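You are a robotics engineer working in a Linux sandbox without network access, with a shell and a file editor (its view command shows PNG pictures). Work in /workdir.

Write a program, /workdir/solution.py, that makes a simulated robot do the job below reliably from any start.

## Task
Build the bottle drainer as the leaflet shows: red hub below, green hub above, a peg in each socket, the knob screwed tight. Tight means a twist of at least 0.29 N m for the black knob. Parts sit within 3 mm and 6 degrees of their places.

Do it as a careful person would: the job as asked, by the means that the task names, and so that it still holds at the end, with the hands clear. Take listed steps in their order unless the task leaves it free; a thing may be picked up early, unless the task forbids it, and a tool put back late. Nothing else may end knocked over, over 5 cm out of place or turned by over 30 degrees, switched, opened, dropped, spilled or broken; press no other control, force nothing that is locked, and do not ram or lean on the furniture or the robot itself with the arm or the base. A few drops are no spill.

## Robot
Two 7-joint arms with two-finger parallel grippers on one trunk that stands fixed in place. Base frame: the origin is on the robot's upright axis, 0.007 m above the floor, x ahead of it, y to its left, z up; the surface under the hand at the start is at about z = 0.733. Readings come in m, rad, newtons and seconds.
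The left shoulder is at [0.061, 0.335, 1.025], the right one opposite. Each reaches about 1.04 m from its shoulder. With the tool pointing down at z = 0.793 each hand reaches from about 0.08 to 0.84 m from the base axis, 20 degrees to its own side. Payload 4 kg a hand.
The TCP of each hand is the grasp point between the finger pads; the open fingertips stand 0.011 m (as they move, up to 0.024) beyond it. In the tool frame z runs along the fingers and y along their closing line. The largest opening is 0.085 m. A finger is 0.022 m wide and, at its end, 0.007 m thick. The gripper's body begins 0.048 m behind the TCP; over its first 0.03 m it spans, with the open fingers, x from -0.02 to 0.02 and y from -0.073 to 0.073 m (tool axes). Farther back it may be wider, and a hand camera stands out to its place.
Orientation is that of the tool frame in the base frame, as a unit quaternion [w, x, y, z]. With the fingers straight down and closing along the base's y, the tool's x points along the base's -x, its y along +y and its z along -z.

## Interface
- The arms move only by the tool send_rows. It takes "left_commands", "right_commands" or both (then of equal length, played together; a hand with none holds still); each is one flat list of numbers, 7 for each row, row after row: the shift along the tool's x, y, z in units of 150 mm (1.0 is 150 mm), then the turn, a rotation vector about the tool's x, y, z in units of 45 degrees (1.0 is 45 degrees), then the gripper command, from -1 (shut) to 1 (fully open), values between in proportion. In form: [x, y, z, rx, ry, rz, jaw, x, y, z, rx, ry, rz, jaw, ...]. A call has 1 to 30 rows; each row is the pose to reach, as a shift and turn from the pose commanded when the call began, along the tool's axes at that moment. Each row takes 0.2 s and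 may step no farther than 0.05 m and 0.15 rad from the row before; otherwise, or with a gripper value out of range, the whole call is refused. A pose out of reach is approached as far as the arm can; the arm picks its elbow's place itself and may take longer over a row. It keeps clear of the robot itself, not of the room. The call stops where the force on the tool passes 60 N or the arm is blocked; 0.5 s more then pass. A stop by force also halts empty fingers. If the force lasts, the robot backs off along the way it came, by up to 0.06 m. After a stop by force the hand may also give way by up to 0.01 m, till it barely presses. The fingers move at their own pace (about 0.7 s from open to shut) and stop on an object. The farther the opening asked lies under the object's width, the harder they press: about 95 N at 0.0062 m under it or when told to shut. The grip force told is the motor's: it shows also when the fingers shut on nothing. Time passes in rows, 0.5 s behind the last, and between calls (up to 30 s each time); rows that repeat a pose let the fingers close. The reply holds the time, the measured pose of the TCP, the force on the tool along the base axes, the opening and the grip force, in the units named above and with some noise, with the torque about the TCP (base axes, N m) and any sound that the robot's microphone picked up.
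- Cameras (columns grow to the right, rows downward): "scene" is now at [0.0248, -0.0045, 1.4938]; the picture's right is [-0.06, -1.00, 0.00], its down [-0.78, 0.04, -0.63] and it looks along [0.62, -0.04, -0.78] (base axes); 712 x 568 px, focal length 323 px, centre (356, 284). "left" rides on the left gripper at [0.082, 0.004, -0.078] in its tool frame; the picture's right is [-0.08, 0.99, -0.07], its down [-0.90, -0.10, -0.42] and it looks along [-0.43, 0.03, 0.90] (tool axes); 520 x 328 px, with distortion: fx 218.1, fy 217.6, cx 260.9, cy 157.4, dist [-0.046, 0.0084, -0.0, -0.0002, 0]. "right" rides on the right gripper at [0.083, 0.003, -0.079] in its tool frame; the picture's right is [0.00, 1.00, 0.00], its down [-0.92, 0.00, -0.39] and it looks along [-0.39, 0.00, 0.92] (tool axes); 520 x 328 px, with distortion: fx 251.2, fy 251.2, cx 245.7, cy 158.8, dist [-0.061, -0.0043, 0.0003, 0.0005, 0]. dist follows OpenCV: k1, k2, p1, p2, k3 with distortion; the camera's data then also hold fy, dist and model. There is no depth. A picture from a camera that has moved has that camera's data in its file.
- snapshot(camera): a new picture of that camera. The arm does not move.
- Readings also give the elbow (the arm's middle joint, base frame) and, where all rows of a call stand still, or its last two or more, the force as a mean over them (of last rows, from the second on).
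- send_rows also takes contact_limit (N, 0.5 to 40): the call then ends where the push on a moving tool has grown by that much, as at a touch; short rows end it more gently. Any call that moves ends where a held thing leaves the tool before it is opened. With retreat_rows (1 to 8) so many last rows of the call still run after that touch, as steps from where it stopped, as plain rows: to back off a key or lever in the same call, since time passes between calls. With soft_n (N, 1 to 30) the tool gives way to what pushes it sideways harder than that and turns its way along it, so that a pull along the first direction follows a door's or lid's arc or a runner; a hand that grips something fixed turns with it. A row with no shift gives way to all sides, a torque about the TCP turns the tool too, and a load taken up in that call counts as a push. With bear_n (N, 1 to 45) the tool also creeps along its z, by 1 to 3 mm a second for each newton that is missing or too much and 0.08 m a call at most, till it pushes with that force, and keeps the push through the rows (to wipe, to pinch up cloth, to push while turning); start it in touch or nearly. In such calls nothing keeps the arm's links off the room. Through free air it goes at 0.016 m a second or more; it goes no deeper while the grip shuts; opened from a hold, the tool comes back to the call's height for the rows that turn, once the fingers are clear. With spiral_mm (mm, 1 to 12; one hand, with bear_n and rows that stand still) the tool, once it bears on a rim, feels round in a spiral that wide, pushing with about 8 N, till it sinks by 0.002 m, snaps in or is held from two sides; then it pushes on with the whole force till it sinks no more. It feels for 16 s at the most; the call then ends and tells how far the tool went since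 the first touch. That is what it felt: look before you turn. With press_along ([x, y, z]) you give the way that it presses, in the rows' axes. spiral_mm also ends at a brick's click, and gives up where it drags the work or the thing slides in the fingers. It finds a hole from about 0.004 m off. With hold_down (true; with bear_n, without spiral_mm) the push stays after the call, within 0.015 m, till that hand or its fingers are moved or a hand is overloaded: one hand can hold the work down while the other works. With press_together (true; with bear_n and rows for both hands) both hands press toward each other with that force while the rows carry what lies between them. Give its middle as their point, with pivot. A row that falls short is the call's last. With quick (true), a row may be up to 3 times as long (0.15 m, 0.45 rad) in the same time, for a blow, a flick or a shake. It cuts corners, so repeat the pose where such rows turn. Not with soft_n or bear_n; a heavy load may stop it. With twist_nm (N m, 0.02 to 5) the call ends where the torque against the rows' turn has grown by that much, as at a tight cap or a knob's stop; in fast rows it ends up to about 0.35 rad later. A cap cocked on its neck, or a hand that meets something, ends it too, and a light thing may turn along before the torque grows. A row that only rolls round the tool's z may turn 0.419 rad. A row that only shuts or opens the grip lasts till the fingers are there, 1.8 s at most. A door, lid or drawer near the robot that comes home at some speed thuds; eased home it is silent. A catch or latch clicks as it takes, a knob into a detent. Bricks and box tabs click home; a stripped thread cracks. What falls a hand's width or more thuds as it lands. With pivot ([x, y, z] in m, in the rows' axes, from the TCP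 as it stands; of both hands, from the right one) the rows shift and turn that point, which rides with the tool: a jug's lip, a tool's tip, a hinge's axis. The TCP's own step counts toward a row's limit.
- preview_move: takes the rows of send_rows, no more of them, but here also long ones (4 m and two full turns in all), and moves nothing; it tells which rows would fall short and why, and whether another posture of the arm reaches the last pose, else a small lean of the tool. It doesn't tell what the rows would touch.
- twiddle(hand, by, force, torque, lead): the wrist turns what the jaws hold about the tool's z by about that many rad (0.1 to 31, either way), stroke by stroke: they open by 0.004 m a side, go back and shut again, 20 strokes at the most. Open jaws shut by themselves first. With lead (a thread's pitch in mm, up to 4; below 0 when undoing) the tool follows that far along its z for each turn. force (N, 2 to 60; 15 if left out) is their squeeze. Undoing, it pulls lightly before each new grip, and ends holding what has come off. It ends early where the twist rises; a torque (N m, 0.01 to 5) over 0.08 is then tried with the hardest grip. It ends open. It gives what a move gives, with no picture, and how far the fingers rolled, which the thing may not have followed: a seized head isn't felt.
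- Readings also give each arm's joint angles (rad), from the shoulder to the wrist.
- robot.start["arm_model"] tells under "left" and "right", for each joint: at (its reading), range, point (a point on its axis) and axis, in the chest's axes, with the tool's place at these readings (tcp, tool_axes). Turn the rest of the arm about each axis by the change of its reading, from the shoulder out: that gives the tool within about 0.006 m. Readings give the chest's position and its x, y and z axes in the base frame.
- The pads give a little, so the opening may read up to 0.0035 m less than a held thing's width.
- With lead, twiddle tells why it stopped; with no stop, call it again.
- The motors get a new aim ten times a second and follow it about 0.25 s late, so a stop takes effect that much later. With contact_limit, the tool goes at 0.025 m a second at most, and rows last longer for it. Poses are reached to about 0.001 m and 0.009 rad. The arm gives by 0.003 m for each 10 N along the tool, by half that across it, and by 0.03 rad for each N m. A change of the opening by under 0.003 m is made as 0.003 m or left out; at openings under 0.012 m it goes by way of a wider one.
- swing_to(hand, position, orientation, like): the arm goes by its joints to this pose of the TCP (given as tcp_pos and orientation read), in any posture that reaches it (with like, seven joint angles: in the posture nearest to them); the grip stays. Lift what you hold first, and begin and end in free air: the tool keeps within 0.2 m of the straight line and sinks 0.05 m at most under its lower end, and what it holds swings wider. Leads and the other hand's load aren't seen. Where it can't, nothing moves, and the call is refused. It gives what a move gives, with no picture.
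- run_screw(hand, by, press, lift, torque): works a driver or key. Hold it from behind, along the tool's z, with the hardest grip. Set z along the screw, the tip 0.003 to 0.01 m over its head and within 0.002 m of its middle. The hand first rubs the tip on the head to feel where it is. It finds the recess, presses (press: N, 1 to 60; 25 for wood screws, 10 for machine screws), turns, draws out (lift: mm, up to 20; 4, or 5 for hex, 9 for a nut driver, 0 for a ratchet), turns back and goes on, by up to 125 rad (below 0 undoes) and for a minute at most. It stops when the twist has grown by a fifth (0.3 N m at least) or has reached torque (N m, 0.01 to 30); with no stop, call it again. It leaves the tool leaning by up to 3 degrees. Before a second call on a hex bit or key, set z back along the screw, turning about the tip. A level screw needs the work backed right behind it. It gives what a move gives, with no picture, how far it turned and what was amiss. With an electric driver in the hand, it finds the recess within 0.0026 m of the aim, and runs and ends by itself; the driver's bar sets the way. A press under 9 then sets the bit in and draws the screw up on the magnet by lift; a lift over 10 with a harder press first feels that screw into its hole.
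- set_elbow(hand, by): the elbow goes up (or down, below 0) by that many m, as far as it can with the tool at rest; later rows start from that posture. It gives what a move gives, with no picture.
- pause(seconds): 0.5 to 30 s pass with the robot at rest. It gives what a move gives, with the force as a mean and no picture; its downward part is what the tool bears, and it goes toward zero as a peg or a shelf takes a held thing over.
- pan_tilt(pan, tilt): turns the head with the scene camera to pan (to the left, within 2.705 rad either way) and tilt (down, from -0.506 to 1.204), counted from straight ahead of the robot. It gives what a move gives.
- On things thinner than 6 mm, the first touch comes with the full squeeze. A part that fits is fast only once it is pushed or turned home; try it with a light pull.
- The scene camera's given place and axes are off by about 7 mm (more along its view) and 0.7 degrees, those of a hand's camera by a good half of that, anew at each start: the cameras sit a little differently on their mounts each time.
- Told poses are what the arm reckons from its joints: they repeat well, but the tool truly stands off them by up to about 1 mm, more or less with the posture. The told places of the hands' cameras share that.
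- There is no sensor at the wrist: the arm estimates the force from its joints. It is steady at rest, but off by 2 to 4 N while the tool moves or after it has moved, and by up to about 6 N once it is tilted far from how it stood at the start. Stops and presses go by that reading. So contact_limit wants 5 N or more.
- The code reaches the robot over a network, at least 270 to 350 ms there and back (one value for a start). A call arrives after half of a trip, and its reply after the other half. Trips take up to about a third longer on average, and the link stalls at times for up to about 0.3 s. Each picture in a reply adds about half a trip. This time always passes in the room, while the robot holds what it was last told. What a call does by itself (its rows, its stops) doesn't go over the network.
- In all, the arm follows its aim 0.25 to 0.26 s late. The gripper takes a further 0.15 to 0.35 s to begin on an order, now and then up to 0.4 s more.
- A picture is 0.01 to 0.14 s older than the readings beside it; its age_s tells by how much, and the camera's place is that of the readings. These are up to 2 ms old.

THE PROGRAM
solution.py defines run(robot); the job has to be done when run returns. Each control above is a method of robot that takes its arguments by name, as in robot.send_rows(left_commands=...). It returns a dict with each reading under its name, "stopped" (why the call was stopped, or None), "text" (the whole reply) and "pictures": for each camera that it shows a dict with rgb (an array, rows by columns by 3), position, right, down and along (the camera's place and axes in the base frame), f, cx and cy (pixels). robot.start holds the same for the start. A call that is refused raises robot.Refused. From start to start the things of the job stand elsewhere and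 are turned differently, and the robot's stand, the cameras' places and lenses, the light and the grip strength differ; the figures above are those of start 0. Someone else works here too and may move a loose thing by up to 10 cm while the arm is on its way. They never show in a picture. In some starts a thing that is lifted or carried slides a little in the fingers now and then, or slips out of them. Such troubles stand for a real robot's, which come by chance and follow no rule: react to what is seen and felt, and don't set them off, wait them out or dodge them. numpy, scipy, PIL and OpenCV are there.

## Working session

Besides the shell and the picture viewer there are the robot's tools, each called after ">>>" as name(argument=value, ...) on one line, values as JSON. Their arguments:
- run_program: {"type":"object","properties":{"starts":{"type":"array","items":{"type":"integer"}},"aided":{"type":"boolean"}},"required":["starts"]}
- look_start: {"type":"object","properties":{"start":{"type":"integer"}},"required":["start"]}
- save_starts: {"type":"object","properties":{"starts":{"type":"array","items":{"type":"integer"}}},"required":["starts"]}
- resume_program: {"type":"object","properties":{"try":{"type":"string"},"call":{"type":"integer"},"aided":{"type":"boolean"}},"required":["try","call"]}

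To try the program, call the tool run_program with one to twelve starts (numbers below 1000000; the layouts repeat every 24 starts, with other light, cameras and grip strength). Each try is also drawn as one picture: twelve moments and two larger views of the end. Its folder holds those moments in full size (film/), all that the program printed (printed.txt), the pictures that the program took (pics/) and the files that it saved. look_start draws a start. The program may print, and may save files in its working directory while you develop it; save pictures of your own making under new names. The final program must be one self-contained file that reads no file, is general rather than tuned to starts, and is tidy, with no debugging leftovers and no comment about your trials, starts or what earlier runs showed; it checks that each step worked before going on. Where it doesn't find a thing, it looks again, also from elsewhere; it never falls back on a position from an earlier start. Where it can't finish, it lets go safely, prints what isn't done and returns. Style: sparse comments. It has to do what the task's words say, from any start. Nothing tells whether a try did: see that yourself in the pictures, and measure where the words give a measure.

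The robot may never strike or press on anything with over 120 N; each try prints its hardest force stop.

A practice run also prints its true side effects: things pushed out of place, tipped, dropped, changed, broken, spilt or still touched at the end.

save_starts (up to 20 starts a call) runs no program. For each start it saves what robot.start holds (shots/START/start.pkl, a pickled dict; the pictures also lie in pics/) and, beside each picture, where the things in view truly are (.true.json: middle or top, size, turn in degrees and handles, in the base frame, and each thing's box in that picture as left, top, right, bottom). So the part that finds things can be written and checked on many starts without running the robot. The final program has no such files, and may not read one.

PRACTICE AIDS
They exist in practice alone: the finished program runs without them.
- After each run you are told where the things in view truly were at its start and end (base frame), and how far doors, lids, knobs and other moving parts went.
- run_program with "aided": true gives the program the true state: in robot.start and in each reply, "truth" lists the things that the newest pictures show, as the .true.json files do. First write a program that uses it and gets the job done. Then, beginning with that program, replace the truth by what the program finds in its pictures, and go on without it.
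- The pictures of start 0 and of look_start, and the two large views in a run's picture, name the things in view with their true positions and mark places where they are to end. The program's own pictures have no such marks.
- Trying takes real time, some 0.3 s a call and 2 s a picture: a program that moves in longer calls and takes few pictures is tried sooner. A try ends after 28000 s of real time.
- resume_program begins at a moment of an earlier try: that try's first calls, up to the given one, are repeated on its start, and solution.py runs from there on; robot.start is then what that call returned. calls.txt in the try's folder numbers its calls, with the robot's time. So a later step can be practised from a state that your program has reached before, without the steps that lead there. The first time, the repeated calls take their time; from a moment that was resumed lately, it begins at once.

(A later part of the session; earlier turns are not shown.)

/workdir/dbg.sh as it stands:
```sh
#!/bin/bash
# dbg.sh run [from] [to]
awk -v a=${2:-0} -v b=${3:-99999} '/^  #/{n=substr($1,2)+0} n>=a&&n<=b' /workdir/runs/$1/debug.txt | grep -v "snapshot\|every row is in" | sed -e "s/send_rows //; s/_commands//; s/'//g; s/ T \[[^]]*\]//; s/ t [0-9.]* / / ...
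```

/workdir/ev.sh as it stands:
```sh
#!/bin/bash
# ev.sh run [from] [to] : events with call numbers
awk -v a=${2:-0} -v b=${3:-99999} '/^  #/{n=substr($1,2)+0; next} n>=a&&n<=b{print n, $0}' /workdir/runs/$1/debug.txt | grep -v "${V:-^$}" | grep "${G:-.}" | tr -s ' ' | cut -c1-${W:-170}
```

```bash
cd /workdir && cat src/20_parts.py; cat dev/debug.py
```

```text
# ---------------------------------------------------------------- the parts, at nominal size

PEG_LENGTH, PEG_RADIUS, PEG_CHAMFER = 0.125, 0.006, 0.002
HUB_HEIGHT, HUB_RADIUS = 0.085, 0.0225
SOCKET_RING, SOCKET_HEIGHT, SOCKET_LEAN, SOCKET_DEPTH = 0.0458, 0.038, rad(40), 0.0277
TRAY_RADIUS, TRAY_RIM, TRAY_FLOOR, BOSS_TOP = 0.108, 0.0245, 0.0105, 0.030
POST_TOP, STUD_TOP = 0.200, 0.211
KNOB_HEIGHT, KNOB_RADIUS, KNOB_ENTRY, THREAD_PITCH = 0.034, 0.021, 0.0033, 0.00125
BLOCK_HALF, BLOCK_FLOOR = np.array([0.070, 0.044, 0.019]), 0.008
BLOCK_HOLES = np.array([[x, y, BLOCK_FLOOR] for x in (-0.05, 0, 0.05) for y in (-0.024, 0.024)])
PAD_HALF = np.array([0.0106, 0.0035, 0.01845])
GRAZE = 0.003  # how much closer than to other things the fingers may come to a surface that parts lie on


class Shape:
    """Sharp edges, round limbs (cylinder, samples) and solids of a part; origin at its foot."""

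    def __init__(self, edges, limbs, solids, height, period, bulk=None):
        self.points = np.vstack([e[0] for e in edges])
        self.tangents = np.vstack([e[1] for e in edges])
        self.limbs, self.solids, self.bulk = limbs, solids, bulk or solids
        self.height, self.period = height, period


def socket(index):
    """Mouth and frame (z outward) of a hub's socket."""
    turn = about(UP, index * np.pi / 3)
    return turn @ [SOCKET_RING, 0, SOCKET_HEIGHT], turn @ about(Y, SOCKET_LEAN)


def hub_shape(bore_phase):
    body = Cylinder(0 * UP, HUB_HEIGHT * UP, HUB_RADIUS)
    edges = [circle(body.b, HUB_RADIUS, 36), circle(body.a, HUB_RADIUS, 12)]
    edges += loop(polygon(HUB_HEIGHT, 0.0132, 6, bore_phase), 4)
    limbs = [(body, 10)]
    for mouth, frame in map(socket, range(6)):
        axis = frame[:, 2]
        edges += [circle(mouth, 0.010, 12, axis), circle(mouth, 0.0064, 10, axis)]
        limbs.append((Cylinder(mouth - 0.034 * axis, mouth, 0.010), 5))
    return Shape(edges, limbs, [limb for limb, _ in limbs], HUB_HEIGHT, np.pi / 3)


def base_shape():
    foot, shoulder = polygon(BOSS_TOP, 0.0127, 6), polygon(0.195, 0.0127, 6)
    stud = Cylinder(POST_TOP * UP, STUD_TOP * UP, 0.004)
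    edges = [circle(TRAY_RIM * UP, TRAY_RADIUS, 72), circle(TRAY_FLOOR * UP, 0.0958, 30),
             circle(0.027 * UP, 0.036, 20), circle(stud.b, stud.radius, 6)]
    edges += loop(shoulder, 5) + loop(polygon(POST_TOP, 0.0088, 6), 2)
    edges += [line(a, b, 10) for a, b in zip(foot, shoulder)]
    post = [Box(0.0975 * UP, [0.00635, 0.011, 0.0975], about(UP, k * np.pi / 3)) for k in range(3)]
    solids = post + [Cylinder(0 * UP, 0.027 * UP, 0.036), Cylinder(0.1 * UP, POST_TOP * UP, 0.0078), stud]
    rim = polygon(TRAY_RIM - 0.008, TRAY_RADIUS - 0.003, 12)
    bulk = [Cylinder(0 * UP, (TRAY_FLOOR - GRAZE) * UP, TRAY_RADIUS), Cylinder(0 * UP, BOSS_TOP * UP, 0.036),
            Cylinder(0 * UP, POST_TOP * UP, 0.0125), stud]
    bulk += [Cylinder(a, b, 0.008) for a, b in zip(rim, np.roll(rim, 1, 0))]
    return Shape(edges, [(stud, 2)], solids, STUD_TOP, np.pi / 3, bulk)


def peg_shape():
    rod, whole = (Cylinder(inset * UP, (PEG_LENGTH - inset) * UP, PEG_RADIUS) for inset in (PEG_CHAMFER, 0))
    core = Cylinder(whole.a, whole.b, PEG_RADIUS - PEG_CHAMFER)
    ends = [circle(end, part.radius, 12) for part in (rod, core) for end in (part.a, part.b)]
    return Shape(ends, [(rod, 16)], [rod, core], PEG_LENGTH, None, [whole])


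def knob_shape():
    top, under = polygon(KNOB_HEIGHT - 0.0003, KNOB_RADIUS - 0.0003, 8), polygon(0.017, KNOB_RADIUS - 0.0003, 8)
    edges = loop(top, 5) + loop(under, 2) + [circle(0 * UP, 0.0168, 24)]
    edges += [line(a, b, 2) for a, b in zip(under, top)]
    head = Cylinder(0.017 * UP, KNOB_HEIGHT * UP, 0.0194)
    solids = [head, Cylinder(0 * UP, 0.004 * UP, 0.0168), Cylinder(0 * UP, 0.02 * UP, 0.013)]
    return Shape(edges, [], solids, KNOB_HEIGHT, np.pi / 4, [Cylinder(0 * UP, head.b, 0.02)])


def block_shape():
    top = np.array([[1, 1, 2], [1, -1, 2], [-1, -1, 2], [-1, 1, 2]]) * BLOCK_HALF
    holes = [circle(hole * [1, 1, 0] + top[0] * UP, 0.0068, 8) for hole in BLOCK_HOLES]
    box, lowered = (Box((BLOCK_HALF - inset) * UP, BLOCK_HALF) for inset in (0, GRAZE))
    return Shape(loop(top, 8) + holes, [], [box], 2 * BLOCK_HALF[2], np.pi, [lowered])


def fingertip(width):
    """How far the fingertips stand beyond the TCP at this opening."""
    return np.sqrt(0.05715 ** 2 - (width / 2 - 0.005) ** 2) - 0.0323


def finger_shape(width):
    tip, edges, solids = fingertip(width), [], []
    for side in (-1, 1):
        pad = Box([0, side * (width / 2 + PAD_HALF[1]), tip - PAD_HALF[2]], PAD_HALF)
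        for a, b, count in (((0.7, -1, 1), (-0.7, -1, 1), 10), ((1, -0.47, 0.8), (1, -0.47, -1), 12),
                            ((1, 1, 0.8), (1, 1, -1), 12), ((-1, -1, 0.8), (-1, -1, -1), 12),
                            ((1, -0.47, -1), (1, 1, -1), 5)):
            edges.append(line(*(pad.centre + PAD_HALF * [1, side, 1] * np.array([a, b])), count))
        solids += [pad,
                   Box([0, side * (width / 2 + 0.012), tip - 0.03], [0.008, 0.005, 0.022]),
                   Box([0, side * (width / 2 + 0.018), tip - 0.072], [0.014, 0.016, 0.034]),
                   Box([0, side * (width / 2 + 0.026), tip - 0.08], [0.02, 0.026, 0.032])]
    return Shape(edges, [], solids, 0.0, None)


def leaflet_shape():
    """An A3 board that leans back along its x, before the wall."""
    lean = about(Y, rad(30))
    corners = np.array([[0, 0.21, 0], [0, -0.21, 0], [0, -0.21, 0.297], [0, 0.21, 0.297]]) @ lean.T
    board = Box(lean @ [0.01, 0, 0.1485], [0.01, 0.21, 0.1485], lean)
    prop, wall = Box([0.11, 0, 0.05], [0.05, 0.21, 0.05]), Box([0.33, 0, 0.5], [0.1, 0.6, 0.5])
    return Shape(loop(corners, 30), [], [board], 0.257, 2 * np.pi,
                 [Box(board.centre, board.half + 0.004, lean), prop, wall])


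BASE, PEG, KNOB, BLOCK, LEAFLET = base_shape(), peg_shape(), knob_shape(), block_shape(), leaflet_shape()
BORES = {hub_shape(phase): phase for phase in (np.pi / 6, 0.0)}
RED_HUB, GREEN_HUB = BORES


class Thing:
    """A shape at a pose. It may sit in a seat on another thing; fitted means that it is found to be home there."""

    def __init__(self, name, shape, p, R, scale):
        self.name, self.shape, self.p, self.R, self.scale = name, shape, np.array(p, float), R, scale
        self.seat, self.fitted = None, False

    def at(self, p, R=None):
        return Thing(self.name, self.shape, p, self.R if R is None else R, self.scale)

    def placed(self, p, R):
        return self.at(p + R @ self.p, R @ self.R)

    def seen_from(self, p, R):
        return self.at((self.p - p) @ R, R.T @ self.R)

    def take_pose(self, other):
        self.p, self.R = other.p, rot(rotvec(other.R))

    def point(self, local):
        return self.p + np.asarray(local) @ self.R.T * self.scale

    def nudge(self, shift, turn, pivot):
        R = rot(turn)
        self.p, self.R = pivot + shift + R @ (self.p - pivot), R @ self.R

    def aligned(self, axis):
        return self.at(self.p, rot(turn_onto(self.axis, axis)) @ self.R)

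    def flipped(self):
        return self.at(self.top, self.R @ about(Y, np.pi))

    @cached_property
    def seats(self):
        if self.shape is BLOCK:
            return [Seat(self, PEG, hole, np.eye(3), 2 * BLOCK_HALF[2] - BLOCK_FLOOR) for hole in BLOCK_HOLES]
        if self.shape in BORES:
            return [Seat(self, PEG, p - SOCKET_DEPTH * R[:, 2], R, SOCKET_DEPTH) for p, R in map(socket, range(6))]
        if self.shape is BASE:
            hubs = [Seat(self, hub, level * UP, about(UP, -BORES[hub]), STUD_TOP - level, np.pi / 3)
                    for hub, level in ((RED_HUB, BOSS_TOP), (GREEN_HUB, BOSS_TOP + HUB_HEIGHT))]
            return hubs + [Seat(self, KNOB, (STUD_TOP - KNOB_ENTRY) * UP, np.eye(3), KNOB_ENTRY)]
        return []

    @property
    def root(self):
        return self if self.seat is None else self.seat.host.root

    @property
    def axis(self):
        return self.R[:, 2]

    @property
    def top(self):
        return self.point(UP * self.shape.height)

    @property
    def middle(self):
        return (self.p + self.top) / 2

    @property
    def solids(self):
        return [s.placed(self.p, self.R, self.scale) for s in self.shape.solids]

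    @property
    def bulk(self):
        return [s.placed(self.p, self.R, self.scale) for s in self.shape.bulk]

    def contour(self, eye):
        """Edge points and tangents that the thing itself doesn't hide from the eye."""
        local_eye = (eye - self.p) @ self.R / self.scale
        limbs = [limb.outline(local_eye, count) for limb, count in self.shape.limbs]
        points = np.vstack([self.shape.points] + [limb[0] for limb in limbs])
        tangents = np.vstack([self.shape.tangents] + [limb[1] for limb in limbs])
        keep = ~hidden(points, local_eye, self.shape.solids)
        return self.point(points[keep]), tangents[keep] @ self.R.T


TABLE = Thing("table", None, np.zeros(3), np.eye(3), 1.0)


class Seat:
    """A place on a host that takes one shape; it goes in by depth, in any turn that is a multiple of period."""

    def __init__(self, host, takes, p, R, depth, period=None):
        self.host, self.takes, self.p, self.R = host, takes, p, R
        self.depth, self.period = depth * host.scale, period

    @property
    def way_out(self):
        return UP if self.host is TABLE else self.host.R @ self.R[:, 2]

    def holding(self, thing):
        return thing.at(self.host.point(self.p), self.host.R @ self.R)

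    def resting(self, thing):
        """The part as it lies here once let go: a leaning peg sags in its socket."""
        goal = self.holding(thing)
        thing = thing.aligned(goal.axis).at(goal.p)
        if thing.shape is PEG:
            thing.nudge(0, rad(3.9) * np.cross(UP, thing.axis), thing.point(SOCKET_DEPTH / 2 * UP))
        return thing

    def height(self, thing):
        return (thing.p - self.host.point(self.p)) @ self.way_out

    def contains(self, thing):
        height = self.height(thing)
        beside = norm(thing.p - self.host.point(self.p) - height * self.way_out)
        return beside < 0.008 and -0.01 < height < self.depth and angle_between(thing.axis, self.way_out) < 0.25


def group(parts):
    """The parts as one rigid thing, in the frame of the first."""
    host, edges, limbs, solids = parts[0], [], [], []
    if len(parts) == 1:
        return host
    for part in parts:
        p, R = (part.p - host.p) @ host.R / host.scale, host.R.T @ part.R
        edges.append((p + part.shape.points @ R.T, part.shape.tangents @ R.T))
        limbs += [(limb.placed(p, R), count) for limb, count in part.shape.limbs]
        solids += [solid.placed(p, R) for solid in part.shape.solids]
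    shape = Shape(edges, limbs, solids, host.shape.height, host.shape.period)
    return Thing(host.name, shape, host.p, host.R, host.scale)




import pickle as _pickle, time as _time, traceback as _tb
np.set_printoptions(precision=4, suppress=True, linewidth=200)
_LOG = []
_OUT = []
def note(*a):
    _OUT.append(' '.join(str(x) for x in a))
class _Spy:
    def __init__(s, robot):
        s._r = robot; s.start = robot.start; s.Refused = robot.Refused; _LOG.append(('start', {}, robot.start)); s.truth = robot.start.get('truth'); s.seen = {x['name']: x for x in s.truth or []}
    def __getattr__(s, name):
        f = getattr(s._r, name)
        def call(**kw):
            opts = {k: (len(v) // 7 if k.endswith('commands') else (np.round(v, 2).tolist() if isinstance(v, (list, float)) else v)) for k, v in kw.items()}
            try:
                r = f(**kw)
            except s.Refused as e:
                _LOG.append((name, kw, str(e))); note('  #%d' % (len(_LOG) - 1), name, opts, 'REFUSED', e); raise
            _LOG.append((name, kw, r))
            if name == 'snapshot':
                s.truth = r.get('truth')
                for x in s.truth or []:
                    if x['name'] not in ('white peg', 'peg block'):
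                        o = s.seen.get(x['name'])
                        if o is not None and norm(np.subtract(o['centre'], x['centre'])) > 0.004 and abs(o['centre'][2] - x['centre'][2]) < 0.003: note('MOVED', x['name'], o['centre'], x['centre'], o['yaw'], x['yaw'])
                        s.seen[x['name']] = x
            h = kw.get('hand') or ('left' if 'left_commands' in kw else 'right')
            extra = [l[:330] for l in r['text'].split('\n') if not l.startswith(('time', 'left_', 'right_', 'chest', 'head pan')) and 'joints allow' not in l] if name != 'snapshot' else ''
            if h + '_tcp_pos' in r:
                note('  #%d' % (len(_LOG) - 1), name, opts, 't', r['time'], 'p', r[h + '_tcp_pos'], 'F', r[h + '_ft_force'], 'T', r[h + '_wrist_torque'], 'w', r[h + '_width'], r[h + '_grasp_force'], 'q', np.round(r[h + '_joint angles'], 1).tolist(), extra or '')
            else:
                note('  #%d' % (len(_LOG) - 1), name, opts, extra)
            return r
        return call
_run = run
def run(robot):
    global _SPY
    t0 = _time.time(); c0 = _time.process_time(); _SPY = _Spy(robot)
    try:
        _run(_SPY)
    except Exception:
        note(_tb.format_exc()); print(_tb.format_exc().strip().split('\n')[-1])
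    finally:
        if not globals().get('REPLAY'):
            _pickle.dump(_LOG, open('log.pkl', 'wb')); open('debug.txt', 'w').write('\n'.join(_OUT) + '\n')
        print(' | '.join(l[:60] for l in _OUT if l.startswith(('SNAG', 'BALKED', 'MEASURED', 'MOVED', 'DROP')))[:900])
        print('calls', len(_LOG), 'real', round(_time.time() - t0), 'cpu', round(_time.process_time() - c0))

_NAMES = {'base': ('drainer base', 30), 'red hub': ('red hub', 0), 'green hub': ('green hub', 30), 'knob': ('black knob', 0), 'peg': ('white peg', 0)}
def _err(t):
    T = [x for x in (_SPY.truth or []) if x['name'] == _NAMES.get(t.name, [0])[0]]
    if not T: return '%s at %s tilt %.1f' % (t.name, np.round(t.middle, 4), np.degrees(angle_between(t.axis, UP)))
    x = min(T, key=lambda x: norm(x['centre'] - t.middle)); s = '%s err %s tilt %.1f/%s' % (t.name, np.round(1e3 * (t.middle - x['centre']), 1), np.degrees(angle_between(t.axis, UP)), x['tilt'])
    if t.shape.period: s += ' dyaw %.1f' % np.degrees(wrap(np.arctan2(t.R[1, 0], t.R[0, 0]) - rad(x['yaw'] + _NAMES[t.name][1]), t.shape.period))
    return s
def _hook(cls, name, after, before=lambda *a, **k: None):
    if not hasattr(cls, name): return
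    f = getattr(cls, name)
    def g(*a, **k):
        b = before(*a, **k); r = f(*a, **k); after(r, b, *a, **k); return r
    setattr(cls, name, g)
def _d(a, b): return 'd %s r %s' % (np.round(1e3 * (a.p - b.p), 1), np.round(np.degrees(rotvec(a.R @ b.R.T)), 1))
def _ag(t, v, s): return 'ag %.2f vis %.2f' % agreement(t, v, s)
_hook(Bench, 'track', lambda r, b, s, t, v, *a: note('TRACK', t.root.name, r, _ag(group(s.family(t.root)), v, s.solids(*s.family(t.root))), _d(t.root, b), '|', _err(t)), lambda s, t, v, *a: t.root.at(t.root.p))
_hook(Job, 'confirm', lambda r, b, s, t, v: note('CONFIRM', _ag(t, v, s.solids(t)), 'h %.1f' % (1e3 * t.seat.height(t)), '|', _err(t)))
_hook(Job, 'hold_in_doubt', lambda r, b, s, arm, v: note('HOLD', 'SLID' if r else '', 'phi %.0f' % np.degrees(np.arctan2(-arm.held.axis[0], -arm.held.axis[2])), _ag(arm.load, [v], s.solids(arm.held)), _d(arm.held, b), '|', _err(arm.load)), lambda s, arm, v: arm.held.at(arm.held.p))
_hook(Job, 'settle_doubt', lambda r, b, s, arm, v: note('MEASURED', _d(arm.held, b), '|', _err(arm.load)), lambda s, arm, v: arm.held.at(arm.held.p))
_hook(Job, 'start_thread', lambda r, b, s, arm, v: note('STUD', _d(arm.held, b), 'h %.1f' % (1e3 * v.height(arm.load)), _err(s.base)), lambda s, arm, v: arm.held.at(arm.held.p))
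_hook(Job, 'push_home', lambda r, b, s, arm, seat, aside='': note('INSERTED' if r else 'BALKED', arm.held.name, seat.host.name, aside, 'h %.1f' % (1e3 * seat.height(arm.load))))
_hook(Job, 'twist', lambda r, b, s, arm, *a: note('TURNED %.2f %s h %.1f' % (*r, 1e3 * s.base.seats[2].height(arm.load))))
_hook(Bench, 'find', lambda r, b, s, t, v: note('FIND', t.name, len(v), '%.2f' % r[0], r[1] and _err(r[1])))
_hook(Bench, 'locate', lambda r, b, s, t: note('LOCATED', t.seat and t.seat.host.name, t.fitted, _err(t)))
_hook(Job, 'grasp', lambda *a: None, lambda s, arm, t, *a: note('GRASP', t.name, arm.hand))
_hook(Bench, 'route', lambda r, *a: r.clear or note('ROUTE blocked', round(r.cost, 1)))
_hook(Bench, 'survey', lambda r, b, s: [note('SURVEY', _err(t)) for t in s.things if t.name in ('base', 'red hub', 'green hub', 'knob')] + [note('CLUTTER', [np.round(c.centre[:2], 2).tolist() for c in s.clutter])])
_search = search
def search(m, *a):
    r = _search(m, *a); note('SEARCH', m.name, '%.2f' % r[0], r[1] and _err(r[1])); return r
_hook(Snag, '__init__', lambda r, b, s, *a: note('SNAG', a[0]))

DROP = {}
_follow = Arm.follow
_st = {'armed': False, 'rng': None, 'n': {}}
def _arm_drop(s, arm, t, *a):
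    _st['rng'] = _st['rng'] or np.random.default_rng(int(1e4 * abs(s.link.robot.start['left_tcp_pos'][1])) + DROP.get('seed', 0))
    p, most = DROP.get(t.name, (0, 0))
    _st['armed'] = not getattr(t, '_dropped', False) and _st['n'].get(t.name, 0) < most and _st['rng'].random() < p
_hook(Job, 'grasp', lambda *a: None, _arm_drop)
def _f(arm, P, R, **o):
    if _st['armed'] and arm.held and len(P) > 5 and not o:
        _st['armed'] = False; t = arm.held; t._dropped = True; _st['n'][t.name] = _st['n'].get(t.name, 0) + 1
        k = _st['rng'].integers(1, len(P) + 1); _follow(arm, P[:k], R[:k]); note('DROP', t.name, np.round(arm.load.p, 2))
        arm.set_jaws(float(arm.reading('width')) + 0.012); arm.set_jaws(0.0); P, R = P[k - 1:], R[k - 1:]
    return _follow(arm, P, R, **o)
Arm.follow = _f
```

```bash
cd /workdir && ls runs | tail -8; ls runs/$(ls runs | tail -1) | head; for r in $(ls runs | tail -3); do echo == $r; G="DROP\|SNAG\|FIND\|LOCATED\|BALKED\|MEASURED" ./ev.sh $r | head -45; done
```

```text
015_start97
016_start100
016_start102
016_start115
016_start97
017_start105
017_start106
017_start107
calls.txt
debug.txt
film
film.png
log.pkl
pics
printed.txt
solution.py
== 017_start105
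153 DROP peg [ 0.45 -0.14 0.92]
155 SNAG the peg has slipped from the fingers
155 SNAG the peg isn't where it should be
158 FIND peg 1 0.31 peg err [-90. 38.6 5.7] tilt 42.5/0
161 FIND peg 2 0.70 peg err [-1.2 -0.3 2.1] tilt 87.9/90
167 FIND peg 3 0.70 peg err [-1.4 0.3 1. ] tilt 89.9/90
167 LOCATED None False peg err [-1.4 0.3 1. ] tilt 89.9/90
203 DROP peg [ 0.49 -0.26 0.87]
205 SNAG the peg has slipped from the fingers
205 SNAG the peg isn't where it should be
208 FIND peg 1 0.36 peg err [-90.2 38.6 5.6] tilt 42.5/0
211 FIND peg 2 0.49 peg err [177.2 513. 98.2] tilt 86.0/0
214 FIND peg 3 0.68 peg err [-2.1 4.6 3.1] tilt 86.1/90
220 FIND peg 3 0.69 peg err [-1. -3.3 3.1] tilt 88.6/90
220 LOCATED None False peg err [-1. -3.3 3.1] tilt 88.6/90
239 BALKED peg red hub [0. 0.] h -15.1
256 MEASURED d [-17.5 1.9 -54.8] r [-0.2 14.7 0.8] | peg err [-12.4 -2. 53.8] tilt 84.8/125
256 SNAG the peg can't be brought to its place in this grip
256 SNAG the peg can't be brought to its place in this grip
256 SNAG the peg can't be brought to its place in this grip
256 SNAG the peg can't be brought to its place in this grip
256 SNAG the peg can't be brought to its place in this grip
== 017_start106
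117 DROP peg [ 0.63 -0.1 0.83]
119 SNAG the peg has slipped from the fingers
119 SNAG the peg isn't where it should be
122 FIND peg 1 0.36 peg err [-244.5 -156.2 11.8] tilt 41.7/0
125 FIND peg 2 0.81 peg err [-0.8 -0.5 0.4] tilt 0.7/1
131 FIND peg 3 0.78 peg err [-0.5 -0.4 0.2] tilt 0.8/1
131 LOCATED None False peg err [-0.5 -0.4 0.2] tilt 0.8/1
163 DROP peg [ 0.68 -0.01 0.85]
165 SNAG the peg has slipped from the fingers
165 SNAG the peg isn't where it should be
168 FIND peg 1 0.35 peg err [-45.7 -20.5 28.1] tilt 0.5/0
171 FIND peg 2 0.48 peg err [-27. 24.1 18.3] tilt 56.8/90
174 FIND peg 3 0.64 peg err [-0. -0.3 -0.1] tilt 89.9/90
180 FIND peg 3 0.70 peg err [ 0. -0.3 -0.1] tilt 90.0/90
180 LOCATED None False peg err [ 0. -0.3 -0.1] tilt 90.0/90
284 DROP peg [ 0.71 -0.11 0.86]
286 SNAG the peg has slipped from the fingers
286 SNAG the peg isn't where it should be
289 FIND peg 1 0.56 peg err [-15.9 30.7 82.7] tilt 42.8/42
297 FIND peg 3 0.42 peg err [ 24.3 -43. 27.6] tilt 1.8/0
300 FIND peg 4 0.59 peg err [-0.1 -0.4 0.5] tilt 89.3/90
306 FIND peg 3 0.56 peg err [-15.9 30.7 82.7] tilt 42.8/42
311 FIND peg 4 0.56 peg err [-15.9 30.7 82.7] tilt 42.8/42
317 FIND peg 3 0.41 peg err [ 20.5 -37.4 26.7] tilt 2.5/0
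323 FIND peg 4 0.58 peg err [ 0.2 -0.7 0.7] tilt 89.3/90
329 FIND peg 3 0.49 peg err [-15.8 31. 82.9] tilt 42.6/42
334 FIND peg 4 0.42 peg err [ -57.2 -215. 5.7] tilt 0.7/42
339 FIND peg 4 0.40 peg err [ 21.3 -37.2 20.1] tilt 2.5/0
342 FIND peg 4 0.40 peg err [ 21.3 -37.2 20.1] tilt 2.5/0
347 FIND peg 4 0.44 peg err [ -33.1 -162.4 8.4] tilt 71.9/90
352 FIND peg 4 0.44 peg err [ 22.2 -36.7 28.8] tilt 2.4/0
355 FIND peg 4 0.44 peg err [ 22.2 -36.7 28.8] tilt 2.4/0
360 FIND peg 4 0.44 peg err [-25.5 28.9 91.9] tilt 43.5/42
363 FIND peg 4 0.56 peg err [-15.9 30.7 82.7] tilt 42.8/42
369 FIND peg 3 0.35 peg err [-16.6 30.6 83.7] tilt 42.8/42
374 FIND peg 4 0.35 peg err [-16.6 30.6 83.8] tilt 42.7/42
379 FIND peg 4 0.52 peg err [578.8 799.7 57.6] tilt 73.8/0
379 SNAG no hand gets to a place to look from
382 FIND peg 1 0.56 peg err [-16. 30.6 82.6] tilt 42.9/42
388 FIND peg 3 0.42 peg err [ -67.7 -107.6 38.1] tilt 68.9/90
388 SNAG no hand gets to a place to look from
388 FIND peg 3 0.42 peg err [ -81.9 -116.8 34.2] tilt 82.2/90
388 SNAG no hand gets to a place to look from
388 FIND peg 3 0.36 peg err [ -66.5 -109.4 35.5] tilt 74.1/90
388 SNAG no hand gets to a place to look from
== 017_start107
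94 DROP peg [0.65 0.13 0.95]
96 SNAG the peg has slipped from the fingers
96 SNAG the peg isn't where it should be
99 FIND peg 1 0.83 peg err [-129.6 -2. -0. ] tilt 41.9/43
105 FIND peg 3 0.42 peg err [-150.7 146.9 12.9] tilt 42.5/0
108 FIND peg 4 0.36 peg err [-151.1 145.3 11.8] tilt 42.3/0
111 FIND peg 4 0.33 peg err [-128.6 -1.5 -1.5] tilt 42.1/43
114 FIND peg 4 0.35 peg err [-17.4 277.7 -30.6] tilt 71.2/0
119 FIND peg 4 0.32 peg err [-129.5 -1.6 -1. ] tilt 42.5/43
124 FIND peg 4 0.32 peg err [-128.4 -1.7 -2.8] tilt 42.9/43
127 FIND peg 4 0.38 peg err [-151.1 144.8 10.8] tilt 42.3/0
132 FIND peg 4 0.32 peg err [-102.7 88.8 -4.4] tilt 42.4/0
135 FIND peg 4 0.45 peg err [204.5 660.3 -57.6] tilt 87.9/0
138 FIND peg 4 0.50 peg err [-130.5 -1.9 0.2] tilt 42.5/43
146 FIND peg 3 0.42 peg err [-150.7 146.9 12.9] tilt 42.5/0
149 FIND peg 4 0.55 peg err [ 143.5 -840.8 -10.4] tilt 45.8/0
149 SNAG no hand gets to a place to look from
152 FIND peg 1 0.71 peg err [-129.9 -1.9 -0.3] tilt 42.3/43
158 FIND peg 3 0.41 peg err [-203.4 81.6 -6.9] tilt 42.4/0
164 FIND peg 4 0.57 peg err [ 141.6 -838.9 -9.7] tilt 28.8/0
164 SNAG no hand gets to a place to look from
167 FIND peg 1 0.71 peg err [-129.9 -1.9 -0.2] tilt 42.3/43
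173 FIND peg 3 0.47 peg err [ -8.4 271.1 -32.2] tilt 64.2/0
178 FIND peg 4 0.56 peg err [ 141.6 -838.5 -8.3] tilt 32.3/0
178 SNAG no hand gets to a place to look from
181 FIND peg 1 0.82 peg err [-129.7 -2.1 -0.1] tilt 42.0/43
187 FIND peg 3 0.37 peg err [ -94.7 -671.2 -26.7] tilt 66.1/0
190 FIND peg 4 0.60 peg err [ 143.4 -839.3 -9.4] tilt 33.0/0
190 SNAG no hand gets to a place to look from
```

```bash
cd /workdir && cat src/30_vision.py; cat dev/util.py dev/v2.py dev/ed.py
```

```text
# ---------------------------------------------------------------- pictures and edge fitting

EDGE_BINS = 12
STILL = np.zeros((1, 3))


def tool_pose(reply, hand):
    w, x, y, z = reply[hand + "_orientation"]
    return np.array(reply[hand + "_tcp_pos"], float), Rotation.from_quat([x, y, z, w]).as_matrix()


def shoulder_of(reply, hand):
    local = np.array([0.06, 0.33 if hand == "left" else -0.33, 0.0])
    return np.array(reply["chest position"]) + local


def arm_solids(reply, hand):
    p, R = tool_pose(reply, hand)
    shoulder, elbow, wrist = shoulder_of(reply, hand), np.array(reply[hand + "_elbow"]), p - 0.31 * R[:, 2]
    fore = 0.055 * unit(wrist - elbow)
    return [Cylinder(shoulder - 0.3 * UP, shoulder + 0.06 * UP, 0.075), Cylinder(shoulder, elbow, 0.07),
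            Cylinder(elbow - fore, wrist + fore, 0.07), Cylinder(wrist, p - 0.07 * R[:, 2], 0.06),
            Box([0, 0, -0.03], [0.022, 0.075, 0.056]).placed(p, R),
            Box([0.05, 0, -0.125], [0.052, 0.05, 0.067]).placed(p, R)]


def sample(image, uv, mode=cv2.INTER_LINEAR):
    flat = uv.reshape(-1, 2).astype(np.float32)
    padded = np.vstack([flat, np.zeros((-len(flat) % 512, 2), np.float32)]).reshape(-1, 512, 2)
    values = cv2.remap(image, padded, None, mode, borderMode=cv2.BORDER_REPLICATE)
    return values.reshape(-1, *image.shape[2:])[:len(flat)].reshape(uv.shape[:-1] + image.shape[2:])


def told_pose(picture):
    u, _, vt = np.linalg.svd(np.column_stack([picture["right"], picture["down"], picture["along"]]))
    return np.array(picture["position"], float), u @ vt


class Camera:
    """fix corrects the told pose (shift, then turn); tool is the TCP in the told camera frame."""

    def __init__(self, start, name):
        self.name, self.fix = name, np.zeros(6)
        if name in HANDS:
            (eye, axes), (p, R) = told_pose(start["pictures"][name]), tool_pose(start, name)
            self.tool = (p - eye) @ axes, axes.T @ R
            self.eye, self.axes = (eye - p) @ R, R.T @ axes


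class View:
    def __init__(self, camera, picture, readings):
        self.camera, self.told, self.rgb = camera, told_pose(picture), np.asarray(picture["rgb"], np.uint8)
        self.focal = np.array([picture["f"], picture.get("fy", picture["f"])])
        self.centre = np.array([picture["cx"], picture["cy"]])
        self.dist = np.array(picture.get("dist", np.zeros(5)), float)
        self.size = np.array(self.rgb.shape[1::-1])
        self.wobble = np.zeros(6)
        self.robot = [s for hand in HANDS if hand != camera.name for s in arm_solids(readings, hand)]
        self.fingers = None
        if camera.name in HANDS:
            eye, axes = self.told
            self.tool = eye + axes @ camera.tool[0], axes @ camera.tool[1]
            self.fingers = Thing("fingers", finger_shape(readings[camera.name + "_width"]), *self.tool, 1.0)
            self.robot += [Box(s.centre, s.half + 0.0015, s.R) for s in self.fingers.solids]
        self.place()

    def place(self, wobble=True):
        fix = self.camera.fix + self.wobble * wobble
        self.eye, self.R = self.told[0] + self.told[1] @ fix[:3], self.told[1] @ rot(fix[3:])

    def project(self, points):
        q = (points - self.eye) @ self.R
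        depth = np.maximum(q[..., 2], 1e-3)
        x, y = q[..., 0] / depth, q[..., 1] / depth
        k1, k2, p1, p2, k3 = self.dist
        r = np.minimum(x * x + y * y, 3.5)
        gain = 1 + r * (k1 + r * (k2 + r * k3))
        x, y = np.clip(x, -5, 5), np.clip(y, -5, 5)
        return np.stack([x * gain + 2 * p1 * x * y + p2 * (r + 2 * x * x),
                         y * gain + 2 * p2 * x * y + p1 * (r + 2 * y * y)], -1) * self.focal + self.centre

    def rays(self, uv):
        flat = ((np.asarray(uv, float) - self.centre) / self.focal).reshape(-1, 1, 2)
        xy = cv2.undistortPoints(flat, np.eye(3), self.dist).reshape(-1, 2)
        return unit(np.column_stack([xy, np.ones(len(xy))]) @ self.R.T)

    def on_plane(self, uv, z):
        rays = self.rays(uv)
        return self.eye + rays * ((z - self.eye[2]) / np.minimum(rays[:, 2], -1e-3))[:, None]

    def inside(self, uv, margin=3):
        return np.all((uv >= margin) & (uv <= self.size - 1 - margin), -1)

    def sees(self, points, solids=()):
        return self.inside(self.project(points)) & ~hidden(points, self.eye, [*self.robot, *solids])

    def contour(self, thing, solids=(), masked=True):
        """Visible edge points of a thing with their pixels and normals in the picture."""
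        points, tangents = thing.contour(self.eye)
        if masked:
            keep = self.sees(points, solids)
            points, tangents = points[keep], tangents[keep]
        uv = self.project(points)
        return points, uv, unit(self.project(points + 1e-4 * tangents) - uv)[:, ::-1] * [1, -1]

    @cached_property
    def smooth(self):
        return cv2.GaussianBlur(self.rgb.astype(np.float32), (0, 0), 0.7)

    @cached_property
    def gradient(self):
        gx, gy = (cv2.Scharr(self.smooth, cv2.CV_32F, i, 1 - i) / 32 for i in (1, 0))
        xx, yy, xy = (np.einsum("ijk,ijk->ij", a, b) for a, b in ((gx, gx), (gy, gy), (gx, gy)))
        return np.sqrt((xx + yy + np.hypot(xx - yy, 2 * xy)) / 2), np.arctan2(2 * xy, xx - yy) / 2

    @cached_property
    def grain(self):
        return max(float(np.percentile(self.gradient[0][::3, ::3], 35)), 0.6)

    @cached_property
    def edge_distance(self):
        """For each edge direction, the distance in pixels to the nearest such edge."""
        strength, direction = self.gradient
        dx, dy = ((50 * strength * f(direction)).astype(np.int16) for f in (np.cos, np.sin))
        edges = cv2.Canny(dx, dy, 50 * 1.9 * self.grain, 50 * 3.2 * self.grain, L2gradient=True) > 0
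        layers = []
        for k in range(EDGE_BINS):
            blank = np.ones(edges.shape, np.uint8)
            blank[edges] = np.abs(wrap(direction[edges] - k * np.pi / EDGE_BINS, np.pi)) > rad(20)
            layers.append(cv2.distanceTransform(blank, cv2.DIST_L2, 3))
        return np.minimum(layers, 20).astype(np.float16)

    def support(self, uv, normals, tolerance):
        bins = np.round(np.arctan2(normals[:, 1], normals[:, 0]) / np.pi * EDGE_BINS).astype(int) % EDGE_BINS
        pixel = np.clip(np.round(uv).astype(int), 0, self.size - 1)
        gap = self.edge_distance[bins, pixel[..., 1], pixel[..., 0]].astype(np.float32)
        return np.exp(-(np.maximum(gap - 0.5, 0) / tolerance) ** 2) * self.inside(uv, 0)

    def matches(self, thing, reach, solids=(), masked=True):
        """Edge points, their pixel offsets to the picture's edges, weights and d(offset)/d(point)."""
        points, uv, normals = self.contour(thing, solids, masked)
        if len(points) == 0:
            return points, np.zeros(0), np.zeros(0), points
        steps = np.arange(-reach - 1, reach + 1.01, 0.25)
        across = np.array([-1, 0, 1])[:, None, None, None] * (normals[:, ::-1] * [1, -1])[:, None]
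        profile = sample(self.smooth, uv[:, None] + steps[:, None] * normals[:, None] + across, cv2.INTER_CUBIC)
        slope = norm((profile[:, :, 4:] - profile[:, :, :-4]).mean(0), axis=2)
        before, here, after, steps = slope[:, :-2], slope[:, 1:-1], slope[:, 2:], steps[3:-3]
        merit = ((here > before) & (here >= after)) * np.sqrt(here) * np.exp(-(steps / reach) ** 2)
        best = np.arange(len(uv)), merit.argmax(1)
        a, b, c = before[best], here[best], after[best]
        offsets = steps[best[1]] + np.clip(0.125 * (a - c) / np.minimum(a - 2 * b + c, -1e-6), -0.25, 0.25)
        weights = np.clip((b / self.grain - 1.5) / 3, 0, 1) * (merit[best] > 0)
        moved = self.project(points[:, None] + 1e-5 * np.eye(3)) - uv[:, None]
        return points, offsets, weights, np.einsum("ijk,ik->ij", moved, normals) / 1e-5


def robust_step(J, offsets, weights, reach, sigma, state):
    """One reweighted least-squares step; sigma is the prior on the summed steps in state."""
    J, step = J * sigma, np.zeros(len(sigma))
    for width in (1.0, 0.7, 0.5, 0.35, 0.35):
        w = weights / (1 + ((offsets - J @ step) / (width * reach)) ** 2) ** 2
        step = np.linalg.solve(J.T @ (J * w[:, None]) + np.eye(len(sigma)), J.T @ (w * offsets) - state / sigma)
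    return step * sigma


def refine(thing, views, solids, sigma, axes=np.eye(3), pivot=None, reaches=(3, 2, 1.5, 1.5)):
    """Fits the pose to the edges. sigma: allowed shifts along and turns about the given axes."""
    thing, sigma, state = thing.at(thing.p), np.maximum(sigma, 1e-7), np.zeros(6)
    pivot = thing.p if pivot is None else pivot
    for reach in reaches:
        points, offsets, weights, pull = map(np.concatenate, zip(*(v.matches(thing, reach, solids) for v in views)))
        J = np.hstack([pull @ axes, np.cross(points - pivot, pull) @ axes])
        step = robust_step(J, offsets, weights, reach, sigma, state)
        state += step
        thing.nudge(axes @ step[:3], axes @ step[3:], pivot)
    return thing


def agreement(thing, views, solids):
    """Share of the visible outline that the pictures confirm, and the share that is visible."""
    confirmed = visible = total = 0
    for view in views:
        _, uv, normals = view.contour(thing, solids)
        confirmed += view.support(uv, normals, 1.0).sum()
        visible += len(uv)
        total = max(total, len(thing.contour(view.eye)[0]))
    return confirmed / max(visible, 10), visible / total


def better(usual, other, views, solids, margin):
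    """The usual fit, unless the other one is clearly better."""
    return other if agreement(other, views, solids)[0] > agreement(usual, views, solids)[0] + margin else usual


def surest(guesses, views, solids):
    """The guess that the pictures confirm best, with its score; one that is mostly hidden counts less."""
    ratings = [agreement(guess, views, solids) for guess in guesses]
    scores = [score * min(seen / 0.6, 1) for score, seen in ratings]
    return max(zip(scores, guesses), key=first, default=(0.0, None))


def best_shift(guesses, views, solids, shifts, tolerance):
    """The best of all guesses, each tried at all the shifts, with its score."""
    best = -1.0, None
    for guess in guesses:
        score, count = np.zeros(len(shifts)), 0
        for view in views:
            points, _, normals = view.contour(guess, solids)
            thin = slice(None, None, 1 + len(points) * len(shifts) // 150000)
            score += view.support(view.project(points[thin] + shifts[:, None]), normals[thin], tolerance).sum(1)
            count += len(points[thin])
        score /= max(count, 10)
        if score.max() > best[0]:
            best = score.max(), guess.at(guess.p + shifts[score.argmax()])
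    return best


def best_pose(guess, views, solids, shifts, turns, pivot, tolerance):
    """The best of a guess's small shifts and turns about the pivot; of equals, the first."""
    guesses = [guess.at(pivot + R @ (guess.p - pivot), R @ guess.R) for R in rot(np.array(turns))]
    return best_shift(guesses, views, solids, shifts, tolerance)[1]


def spread(limit, step):
    """Values from -limit to limit, the smallest first."""
    return sorted(np.linspace(-limit, limit, 2 * int(np.ceil(limit / step)) + 1), key=abs)


def disc(radius, step, u=X, v=Y):
    """Grid points within a disc, the nearest first."""
    n = int(radius / step + 0.5)
    grid = np.array(sorted(product(range(-n, n + 1), repeat=2), key=lambda g: g[0] ** 2 + g[1] ** 2))
    return grid[norm(grid, axis=1) <= n + 0.5] * step @ np.array([u, v])


def calibrate(views, things, reaches):
    """Adjusts the camera mounts, the table height, the parts' size and their places together."""
    cameras = list(dict.fromkeys(v.camera for v in views))
    first_mount = 2 + 3 * len(things)
    first_view = first_mount + 6 * len(cameras)
    sigma = np.array([0.02, 0.1] + [0.05, 0.05, 0.5] * len(things)
                     + ([0.008] * 3 + [0.015] * 3) * len(cameras) + ([0.0005] * 3 + [0.001] * 3) * len(views))
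    state = np.zeros(len(sigma))
    for reach in reaches:
        state[first_mount:] = np.concatenate([c.fix for c in cameras] + [v.wobble for v in views])
        blocks = []
        for k, view in enumerate(views):
            mount = first_mount + 6 * cameras.index(view.camera)
            for i, thing in enumerate(things + [view.fingers] * (view.fingers is not None)):
                on_table = thing is not view.fingers
                view.place(wobble=on_table)
                others = [s for other in things if other is not thing for s in other.solids]
                points, offsets, weights, pull = view.matches(thing, reach, others, masked=on_table)
                J = np.zeros((len(points), len(sigma)))
                J[:, mount:mount + 6] = -np.hstack([pull @ view.R, np.cross(points - view.eye, pull) @ view.R])
                if on_table:
                    lever = points - thing.p
                    J[:, 0], J[:, 1] = pull[:, 2], np.sum(pull * lever, 1) / thing.scale
                    J[:, 2 + 3 * i:5 + 3 * i] = np.column_stack([pull[:, :2], np.cross(lever, pull)[:, 2]])
                    J[:, first_view + 6 * k:first_view + 6 * k + 6] = J[:, mount:mount + 6]
                blocks.append((J, offsets, weights))
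        step = robust_step(*map(np.concatenate, zip(*blocks)), reach, sigma, state)
        for i, thing in enumerate(things):
            dx, dy, turn = step[2 + 3 * i:5 + 3 * i]
            thing.nudge(np.array([dx, dy, step[0]]), turn * UP, thing.p)
            thing.scale += step[1]
        for camera, change in zip(cameras, step[first_mount:first_view].reshape(-1, 6)):
            camera.fix += change
        for view, change in zip(views, step[first_view:].reshape(-1, 6)):
            view.wobble += change
            view.place()


import pickle, json, sys, time
from sol import *
np.set_printoptions(precision=4,suppress=True,linewidth=170)
FULL_BLOCK=group(with_pegs(Thing("block",BLOCK,[0,0,0],np.eye(3),1.))).shape
def start(i):
    s=pickle.load(open(f'/workdir/shots/{i}/start.pkl','rb')); s['truth']=json.load(open(f'/workdir/shots/{i}/pics/000_scene.true.json'))['things']; return s
def true_things(T):
    b=[t for t in T if t['name']=='drainer base'][0]; z=b['centre'][2]-b['size'][2]/2; z=(z+b['foot_top_z'][0])/2; s=(b['size'][0]/.216+b['size'][2]/.211+b['size'][1]/.2106)/3; out={}
    for t in T:
        for n,sh,off in(('drainer base',BASE,30),('red hub',RED_HUB,0),('green hub',GREEN_HUB,30),('black knob',KNOB,0)):
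            if t['name']==n: out[n]=Thing(n,sh,[*t['centre'][:2],z],about(UP,rad(t['yaw']+off)),s)
    P=np.array([t['centre'] for t in T if 'peg' in t['name']])
    if len(P)==12:
        for k in (0,1):
            Q=P[6*k:6*k+6]; d=Q[2]+Q[5]-Q[0]-Q[3]; out['block%d'%k]=Thing('block',FULL_BLOCK,[*Q.mean(0)[:2],z],about(UP,np.arctan2(d[1],d[0])),s)
    return out
def overlay(v,things,s=2,solids=(),gamma=.7,masked=True):
    im=cv2.resize(v.rgb[...,::-1],None,fx=s,fy=s,interpolation=cv2.INTER_CUBIC); im=(255*(im/255.)**gamma).astype(np.uint8)
    for t in things:
        oth=[x for o in things if o is not t and o.name!='fingers' for x in o.solids]+list(solids)
        _,uv,n=v.contour(t,oth,masked and t.name!='fingers'); sup=v.support(uv,n,1.)
        for p,w in zip(uv,sup): cv2.circle(im,tuple(np.round((p+.5)*s-.5).astype(int).tolist()),1 if s>1 else 0,(255,255,0) if w>.5 else (255,0,255),-1)
    return im
def tile(ims,cols,out='/workdir/view/a.png'):
    ims=list(ims)
    while len(ims)%cols: ims.append(ims[0]*0)
    cv2.imwrite(out,np.vstack([np.hstack(ims[i:i+cols]) for i in range(0,len(ims),cols)]))
def cams(s): return {c:Camera(s,c) for c in('scene','left','right')}
def mkview(C,r,name=None,readings=None):
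    name=name or list(r['pictures'])[0]; return View(C[name],r['pictures'][name],readings or r.get('last',r))
def load(run):
    return pickle.load(open(f'/workdir/runs/{run}/log.pkl','rb'))
def log_views(L,C):
    out={}; last=L[0][2]
    for i,(n,kw,r) in enumerate(L):
        if n=='snapshot': out[i]=View(C[kw['camera']],r['pictures'][kw['camera']],last); out[i].truth=r.get('truth')
        elif isinstance(r,dict) and 'left_tcp_pos' in r: last=r
    return out
SHAPES={'base':BASE,'peg':PEG,'knob':KNOB,'block':BLOCK,'leaflet':LEAFLET,'red hub':RED_HUB,'green hub':GREEN_HUB}
class Replay:
    class Refused(Exception): pass
    class End(BaseException): pass
    def __init__(s,L,on=None): s.L=L; s.i=0; s.start=L[0][2]; s.on=on
    def __getattr__(s,name):
        def call(**kw):
            s.i+=1
            if s.i>=len(s.L) or s.L[s.i][0]!=name: raise s.End(s.i,name)
            if s.on: s.on(s.i)
            if isinstance(s.L[s.i][2],str): raise s.Refused(s.L[s.i][2])
            return s.L[s.i][2]
        return call
def states(run):
    """program state just before each snapshot, by replaying the run's own code"""
    import os
    f=f'/workdir/runs/{run}/states.pkl'; L=load(run)
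    if not os.path.exists(f):
        src=open(f'/workdir/runs/{run}/solution.py').read(); G={'note':lambda *a:None,'print':lambda *a:None}; exec(src[:src.index('import pickle as _pickle')],G); out={}
        def on(i):
            if L[i][0]=='snapshot':
                d=lambda t:t and (t.name,t.p,t.R,t.scale,job.things.index(t.seat.host) if t.seat and t.seat.host in job.things else None)
                out[i]=dict(things=[d(t) for t in job.things],held={a.hand:d(a.held) for a in job.arms},fix={n:c.fix.copy() for n,c in job.link.cameras.items()},table=job.table)
        job=G['Job'](Replay(L,on))
        try: job.build()
        except BaseException as e: print('replay ended',repr(e))
        pickle.dump(out,open(f,'wb'))
    return L,pickle.load(open(f,'rb'))
def job_at(L,S,i):
    job=Job(Replay(L)); s=S[i]; mk=lambda d:d and Thing(d[0],SHAPES[d[0]],*d[1:4])
    job.things=[mk(d) for d in s['things']]; job.table=s['table']; job.clutter=[]
    for t,d in zip(job.things,s['things']):
        if d[4] is not None: h=job.things[d[4]]; t.seat=Seat(h,(t.p-h.p)@h.R/h.scale,h.R.T@t.R,0.03)
    job.base=job.things[0]
    for a in job.arms: a.held=mk(s['held'][a.hand])
    for n,c in job.link.cameras.items(): c.fix=s['fix'][n]
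    job.link.readings=[r for _,_,r in L[:i] if isinstance(r,dict) and 'left_tcp_pos' in r][-1]
    for a in job.arms: a.aim=a.pose
    c=L[i][1]['camera']; v=View(job.link.cameras[c],L[i][2]['pictures'][c],job.link.readings); v.truth=L[i][2].get('truth')
    return job,v
TN={'base':('drainer base',30),'red hub':('red hub',0),'green hub':('green hub',30),'knob':('black knob',0),'peg':('white peg',0)}
def terr(t,truth):
    T=[x for x in truth or [] if x['name']==TN[t.name][0]]
    if not T: return np.full(3,np.nan),np.nan,np.nan
    x=min(T,key=lambda x:norm(x['centre']-t.middle))
    return 1e3*(t.middle-x['centre']),np.degrees(angle_between(t.axis,UP))-x['tilt'],np.degrees(wrap(np.arctan2(t.R[1,0],t.R[0,0])-rad(x['yaw']+TN[t.name][1]),t.shape.period)) if t.shape.period else 0
from util import *
ims=[]; cache={}
for a in sys.argv[1:]:
    run,ns=a.split(':'); L=load(run)
    for n in map(int,ns.split(',')):
        while L[n][0]!='snapshot': n+=1
        _,kw,r=L[n]; im=cv2.resize(np.ascontiguousarray(np.asarray(r['pictures'][kw['camera']]['rgb'],np.uint8)[...,::-1]),(520,328)); im=(255*(im/255.)**.75).astype(np.uint8); cv2.putText(im,run[4:]+' '+str(n),(5,20),0,.6,(0,255,255),2); ims.append(im)
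tile(ims,min(3,len(ims)))
import glob
def find(a):
    fs=[f for f in glob.glob('/workdir/src/*.py')+['/workdir/dev/debug.py'] if a in open(f).read()]
    fs=[f for f in fs if 'src' in f] or fs
    assert len(fs)==1,(a,fs); s=open(fs[0]).read(); assert s.count(a)==1,(a,s.count(a)); return fs[0],s
def sub(a,b):
    f,s=find(a); open(f,'w').write(s.replace(a,b))
def between(a,b,new):
    f,s=find(a); i=s.index(a); j=s.index(b,i+1) if b else len(s); open(f,'w').write(s[:i]+new+s[j:])
```

```bash
cd /workdir && W=170 ./dbg.sh 017_start105 220 258; cd dev; python v2.py 017_start105:222,226,229,233,240,246,250,253,256 2>&1 | tail -2
```

```text
FIND peg 3 0.69 peg err [-1.  -3.3  3.1] tilt 88.6/90
LOCATED None False peg err [-1.  -3.3  3.1] tilt 88.6/90
  #222 {right: 1} p [0.4531,-0.2908,0.9084] F [-0.7,-1.5,1.7] w 0.0299 0.1 
  #224 {right: 15} p [0.4883,-0.265,0.8357] F [-0.8,-0.7,2.1] w 0.0299 0.2 
GRASP peg right
TRACK peg True ag 0.76 vis 0.69 d [-0.2  3.6 -0.1] r [ 0.   0.  -0.2] | peg err [-1.4  0.3  3. ] tilt 91.4/90
  #226 {right: 1} p [0.486,-0.2584,0.8268] F [-1.4,-1.3,1.3] w 0.0299 0.1 
  #227 {right: 6,contact_limit: 8} p [0.4847,-0.2381,0.7758] F [-1.6,-1.0,0.8] w 0.0299 0.1 
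TRACK peg True ag 0.79 vis 1.34 d [-0.   0.2 -0.1] r [0. 0. 0.] | peg err [-1.4  0.4  2.9] tilt 91.4/90
  #229 {right: 1} p [0.4847,-0.2385,0.7761] F [-1.6,-1.1,0.9] w 0.0112 57.9 
  #230 {right: 4} p [0.4848,-0.2392,0.8125] F [-1.1,-2.0,0.3] w 0.0112 57.4 
HOLD  phi 70 ag 0.59 vis 0.52 d [0.5 0.1 0.3] r [-0.   0.1  0. ] | peg err [-0.6  2.4 14.1] tilt 91.4/101
  #233 {right: 8} p [0.4365,-0.1387,0.9281] F [0.2,1.2,3.1] w 0.0112 57.2 
HOLD  phi 70 ag 0.52 vis 0.52 d [0.2 0.1 0.1] r [-0.  0.  0.] | peg err [-4.8 13.8  7.1] tilt 40.7/152
TRACK base True ag 0.52 vis 0.04 d [0. 0. 0.] r [0. 0. 0.] | red hub err [ 0.4 -0.4  0.2] tilt 0.4/0 dyaw -0.1
  #235 {right: 1,contact_limit: 12} p [0.4361,-0.1356,0.9247] F [-0.5,0.8,2.9] w 0.0112 57.0 
  #236 {right: 1,contact_limit: 12} p [0.4389,-0.1296,0.918] F [-0.7,0.6,2.5] w 0.0112 57.7 
  #237 {right: 4,contact_limit: 8} p [0.4434,-0.1041,0.8879] F [-0.4,0.2,2.9] w 0.0112 58.0 
  #238 {right: 1,contact_limit: 8} p [0.4431,-0.1007,0.8839] F [-0.6,-0.6,3.7] w 0.0112 57.5 
  #239 {right: 1,contact_limit: 8} p [0.4445,-0.0978,0.88] F [-0.8,-1.1,4.3] w 0.0112 58.0 
BALKED peg red hub [0. 0.] h -15.1
  #240 {right: 5} p [0.4354,-0.1383,0.9292] F [-0.6,-0.5,2.8] w 0.0112 57.4 
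HOLD  phi 70 ag 0.59 vis 0.52 d [ 0.  0. -0.] r [-0.  0. -0.] | peg err [-5.3 14.8  6.9] tilt 40.1/153
  #242 {right: 3} p [0.4318,-0.1572,0.9519] F [0.2,0.4,1.0] w 0.0112 57.6 
  #244 {right: 13} p [0.4702,-0.1397,1.164] F [-1.1,-0.5,0.6] w 0.0112 57.5 
  #247 {left: 23} p [0.5669,-0.0054,1.1402] F [-0.7,-0.8,-0.9] w 0.0299 0.1 
  #250 {left: 22} p [0.5588,-0.0067,1.107] F [0.5,-2.1,-1.9] w 0.0299 0.0 
  #253 {left: 11} p [0.4973,0.006,1.1595] F [0.6,-1.5,-1.7] w 0.0299 0.0 
  #256 {left: 20} p [0.281,0.7662,1.0852] F [-0.4,0.9,3.3] w 0.0299 0.0 
MEASURED d [-17.5   1.9 -54.8] r [-0.2 14.7  0.8] | peg err [-12.4  -2.   53.8] tilt 84.8/125
SNAG the peg cant be brought to its place in this grip
SNAG the peg cant be brought to its place in this grip
SNAG the peg cant be brought to its place in this grip
SNAG the peg cant be brought to its place in this grip
SNAG the peg cant be brought to its place in this grip
  #258 {right: 17} p [0.2838,-0.7668,1.0854] F [-0.8,0.6,1.7] w 0.0112 58.1 
          ~^^^
IndexError: list index out of range
```

```bash
cd /workdir/dev; python v2.py 017_start105:222,226,229,233,240,244,247,250,253 2>&1 | tail -2
```

```text
(no output)
```

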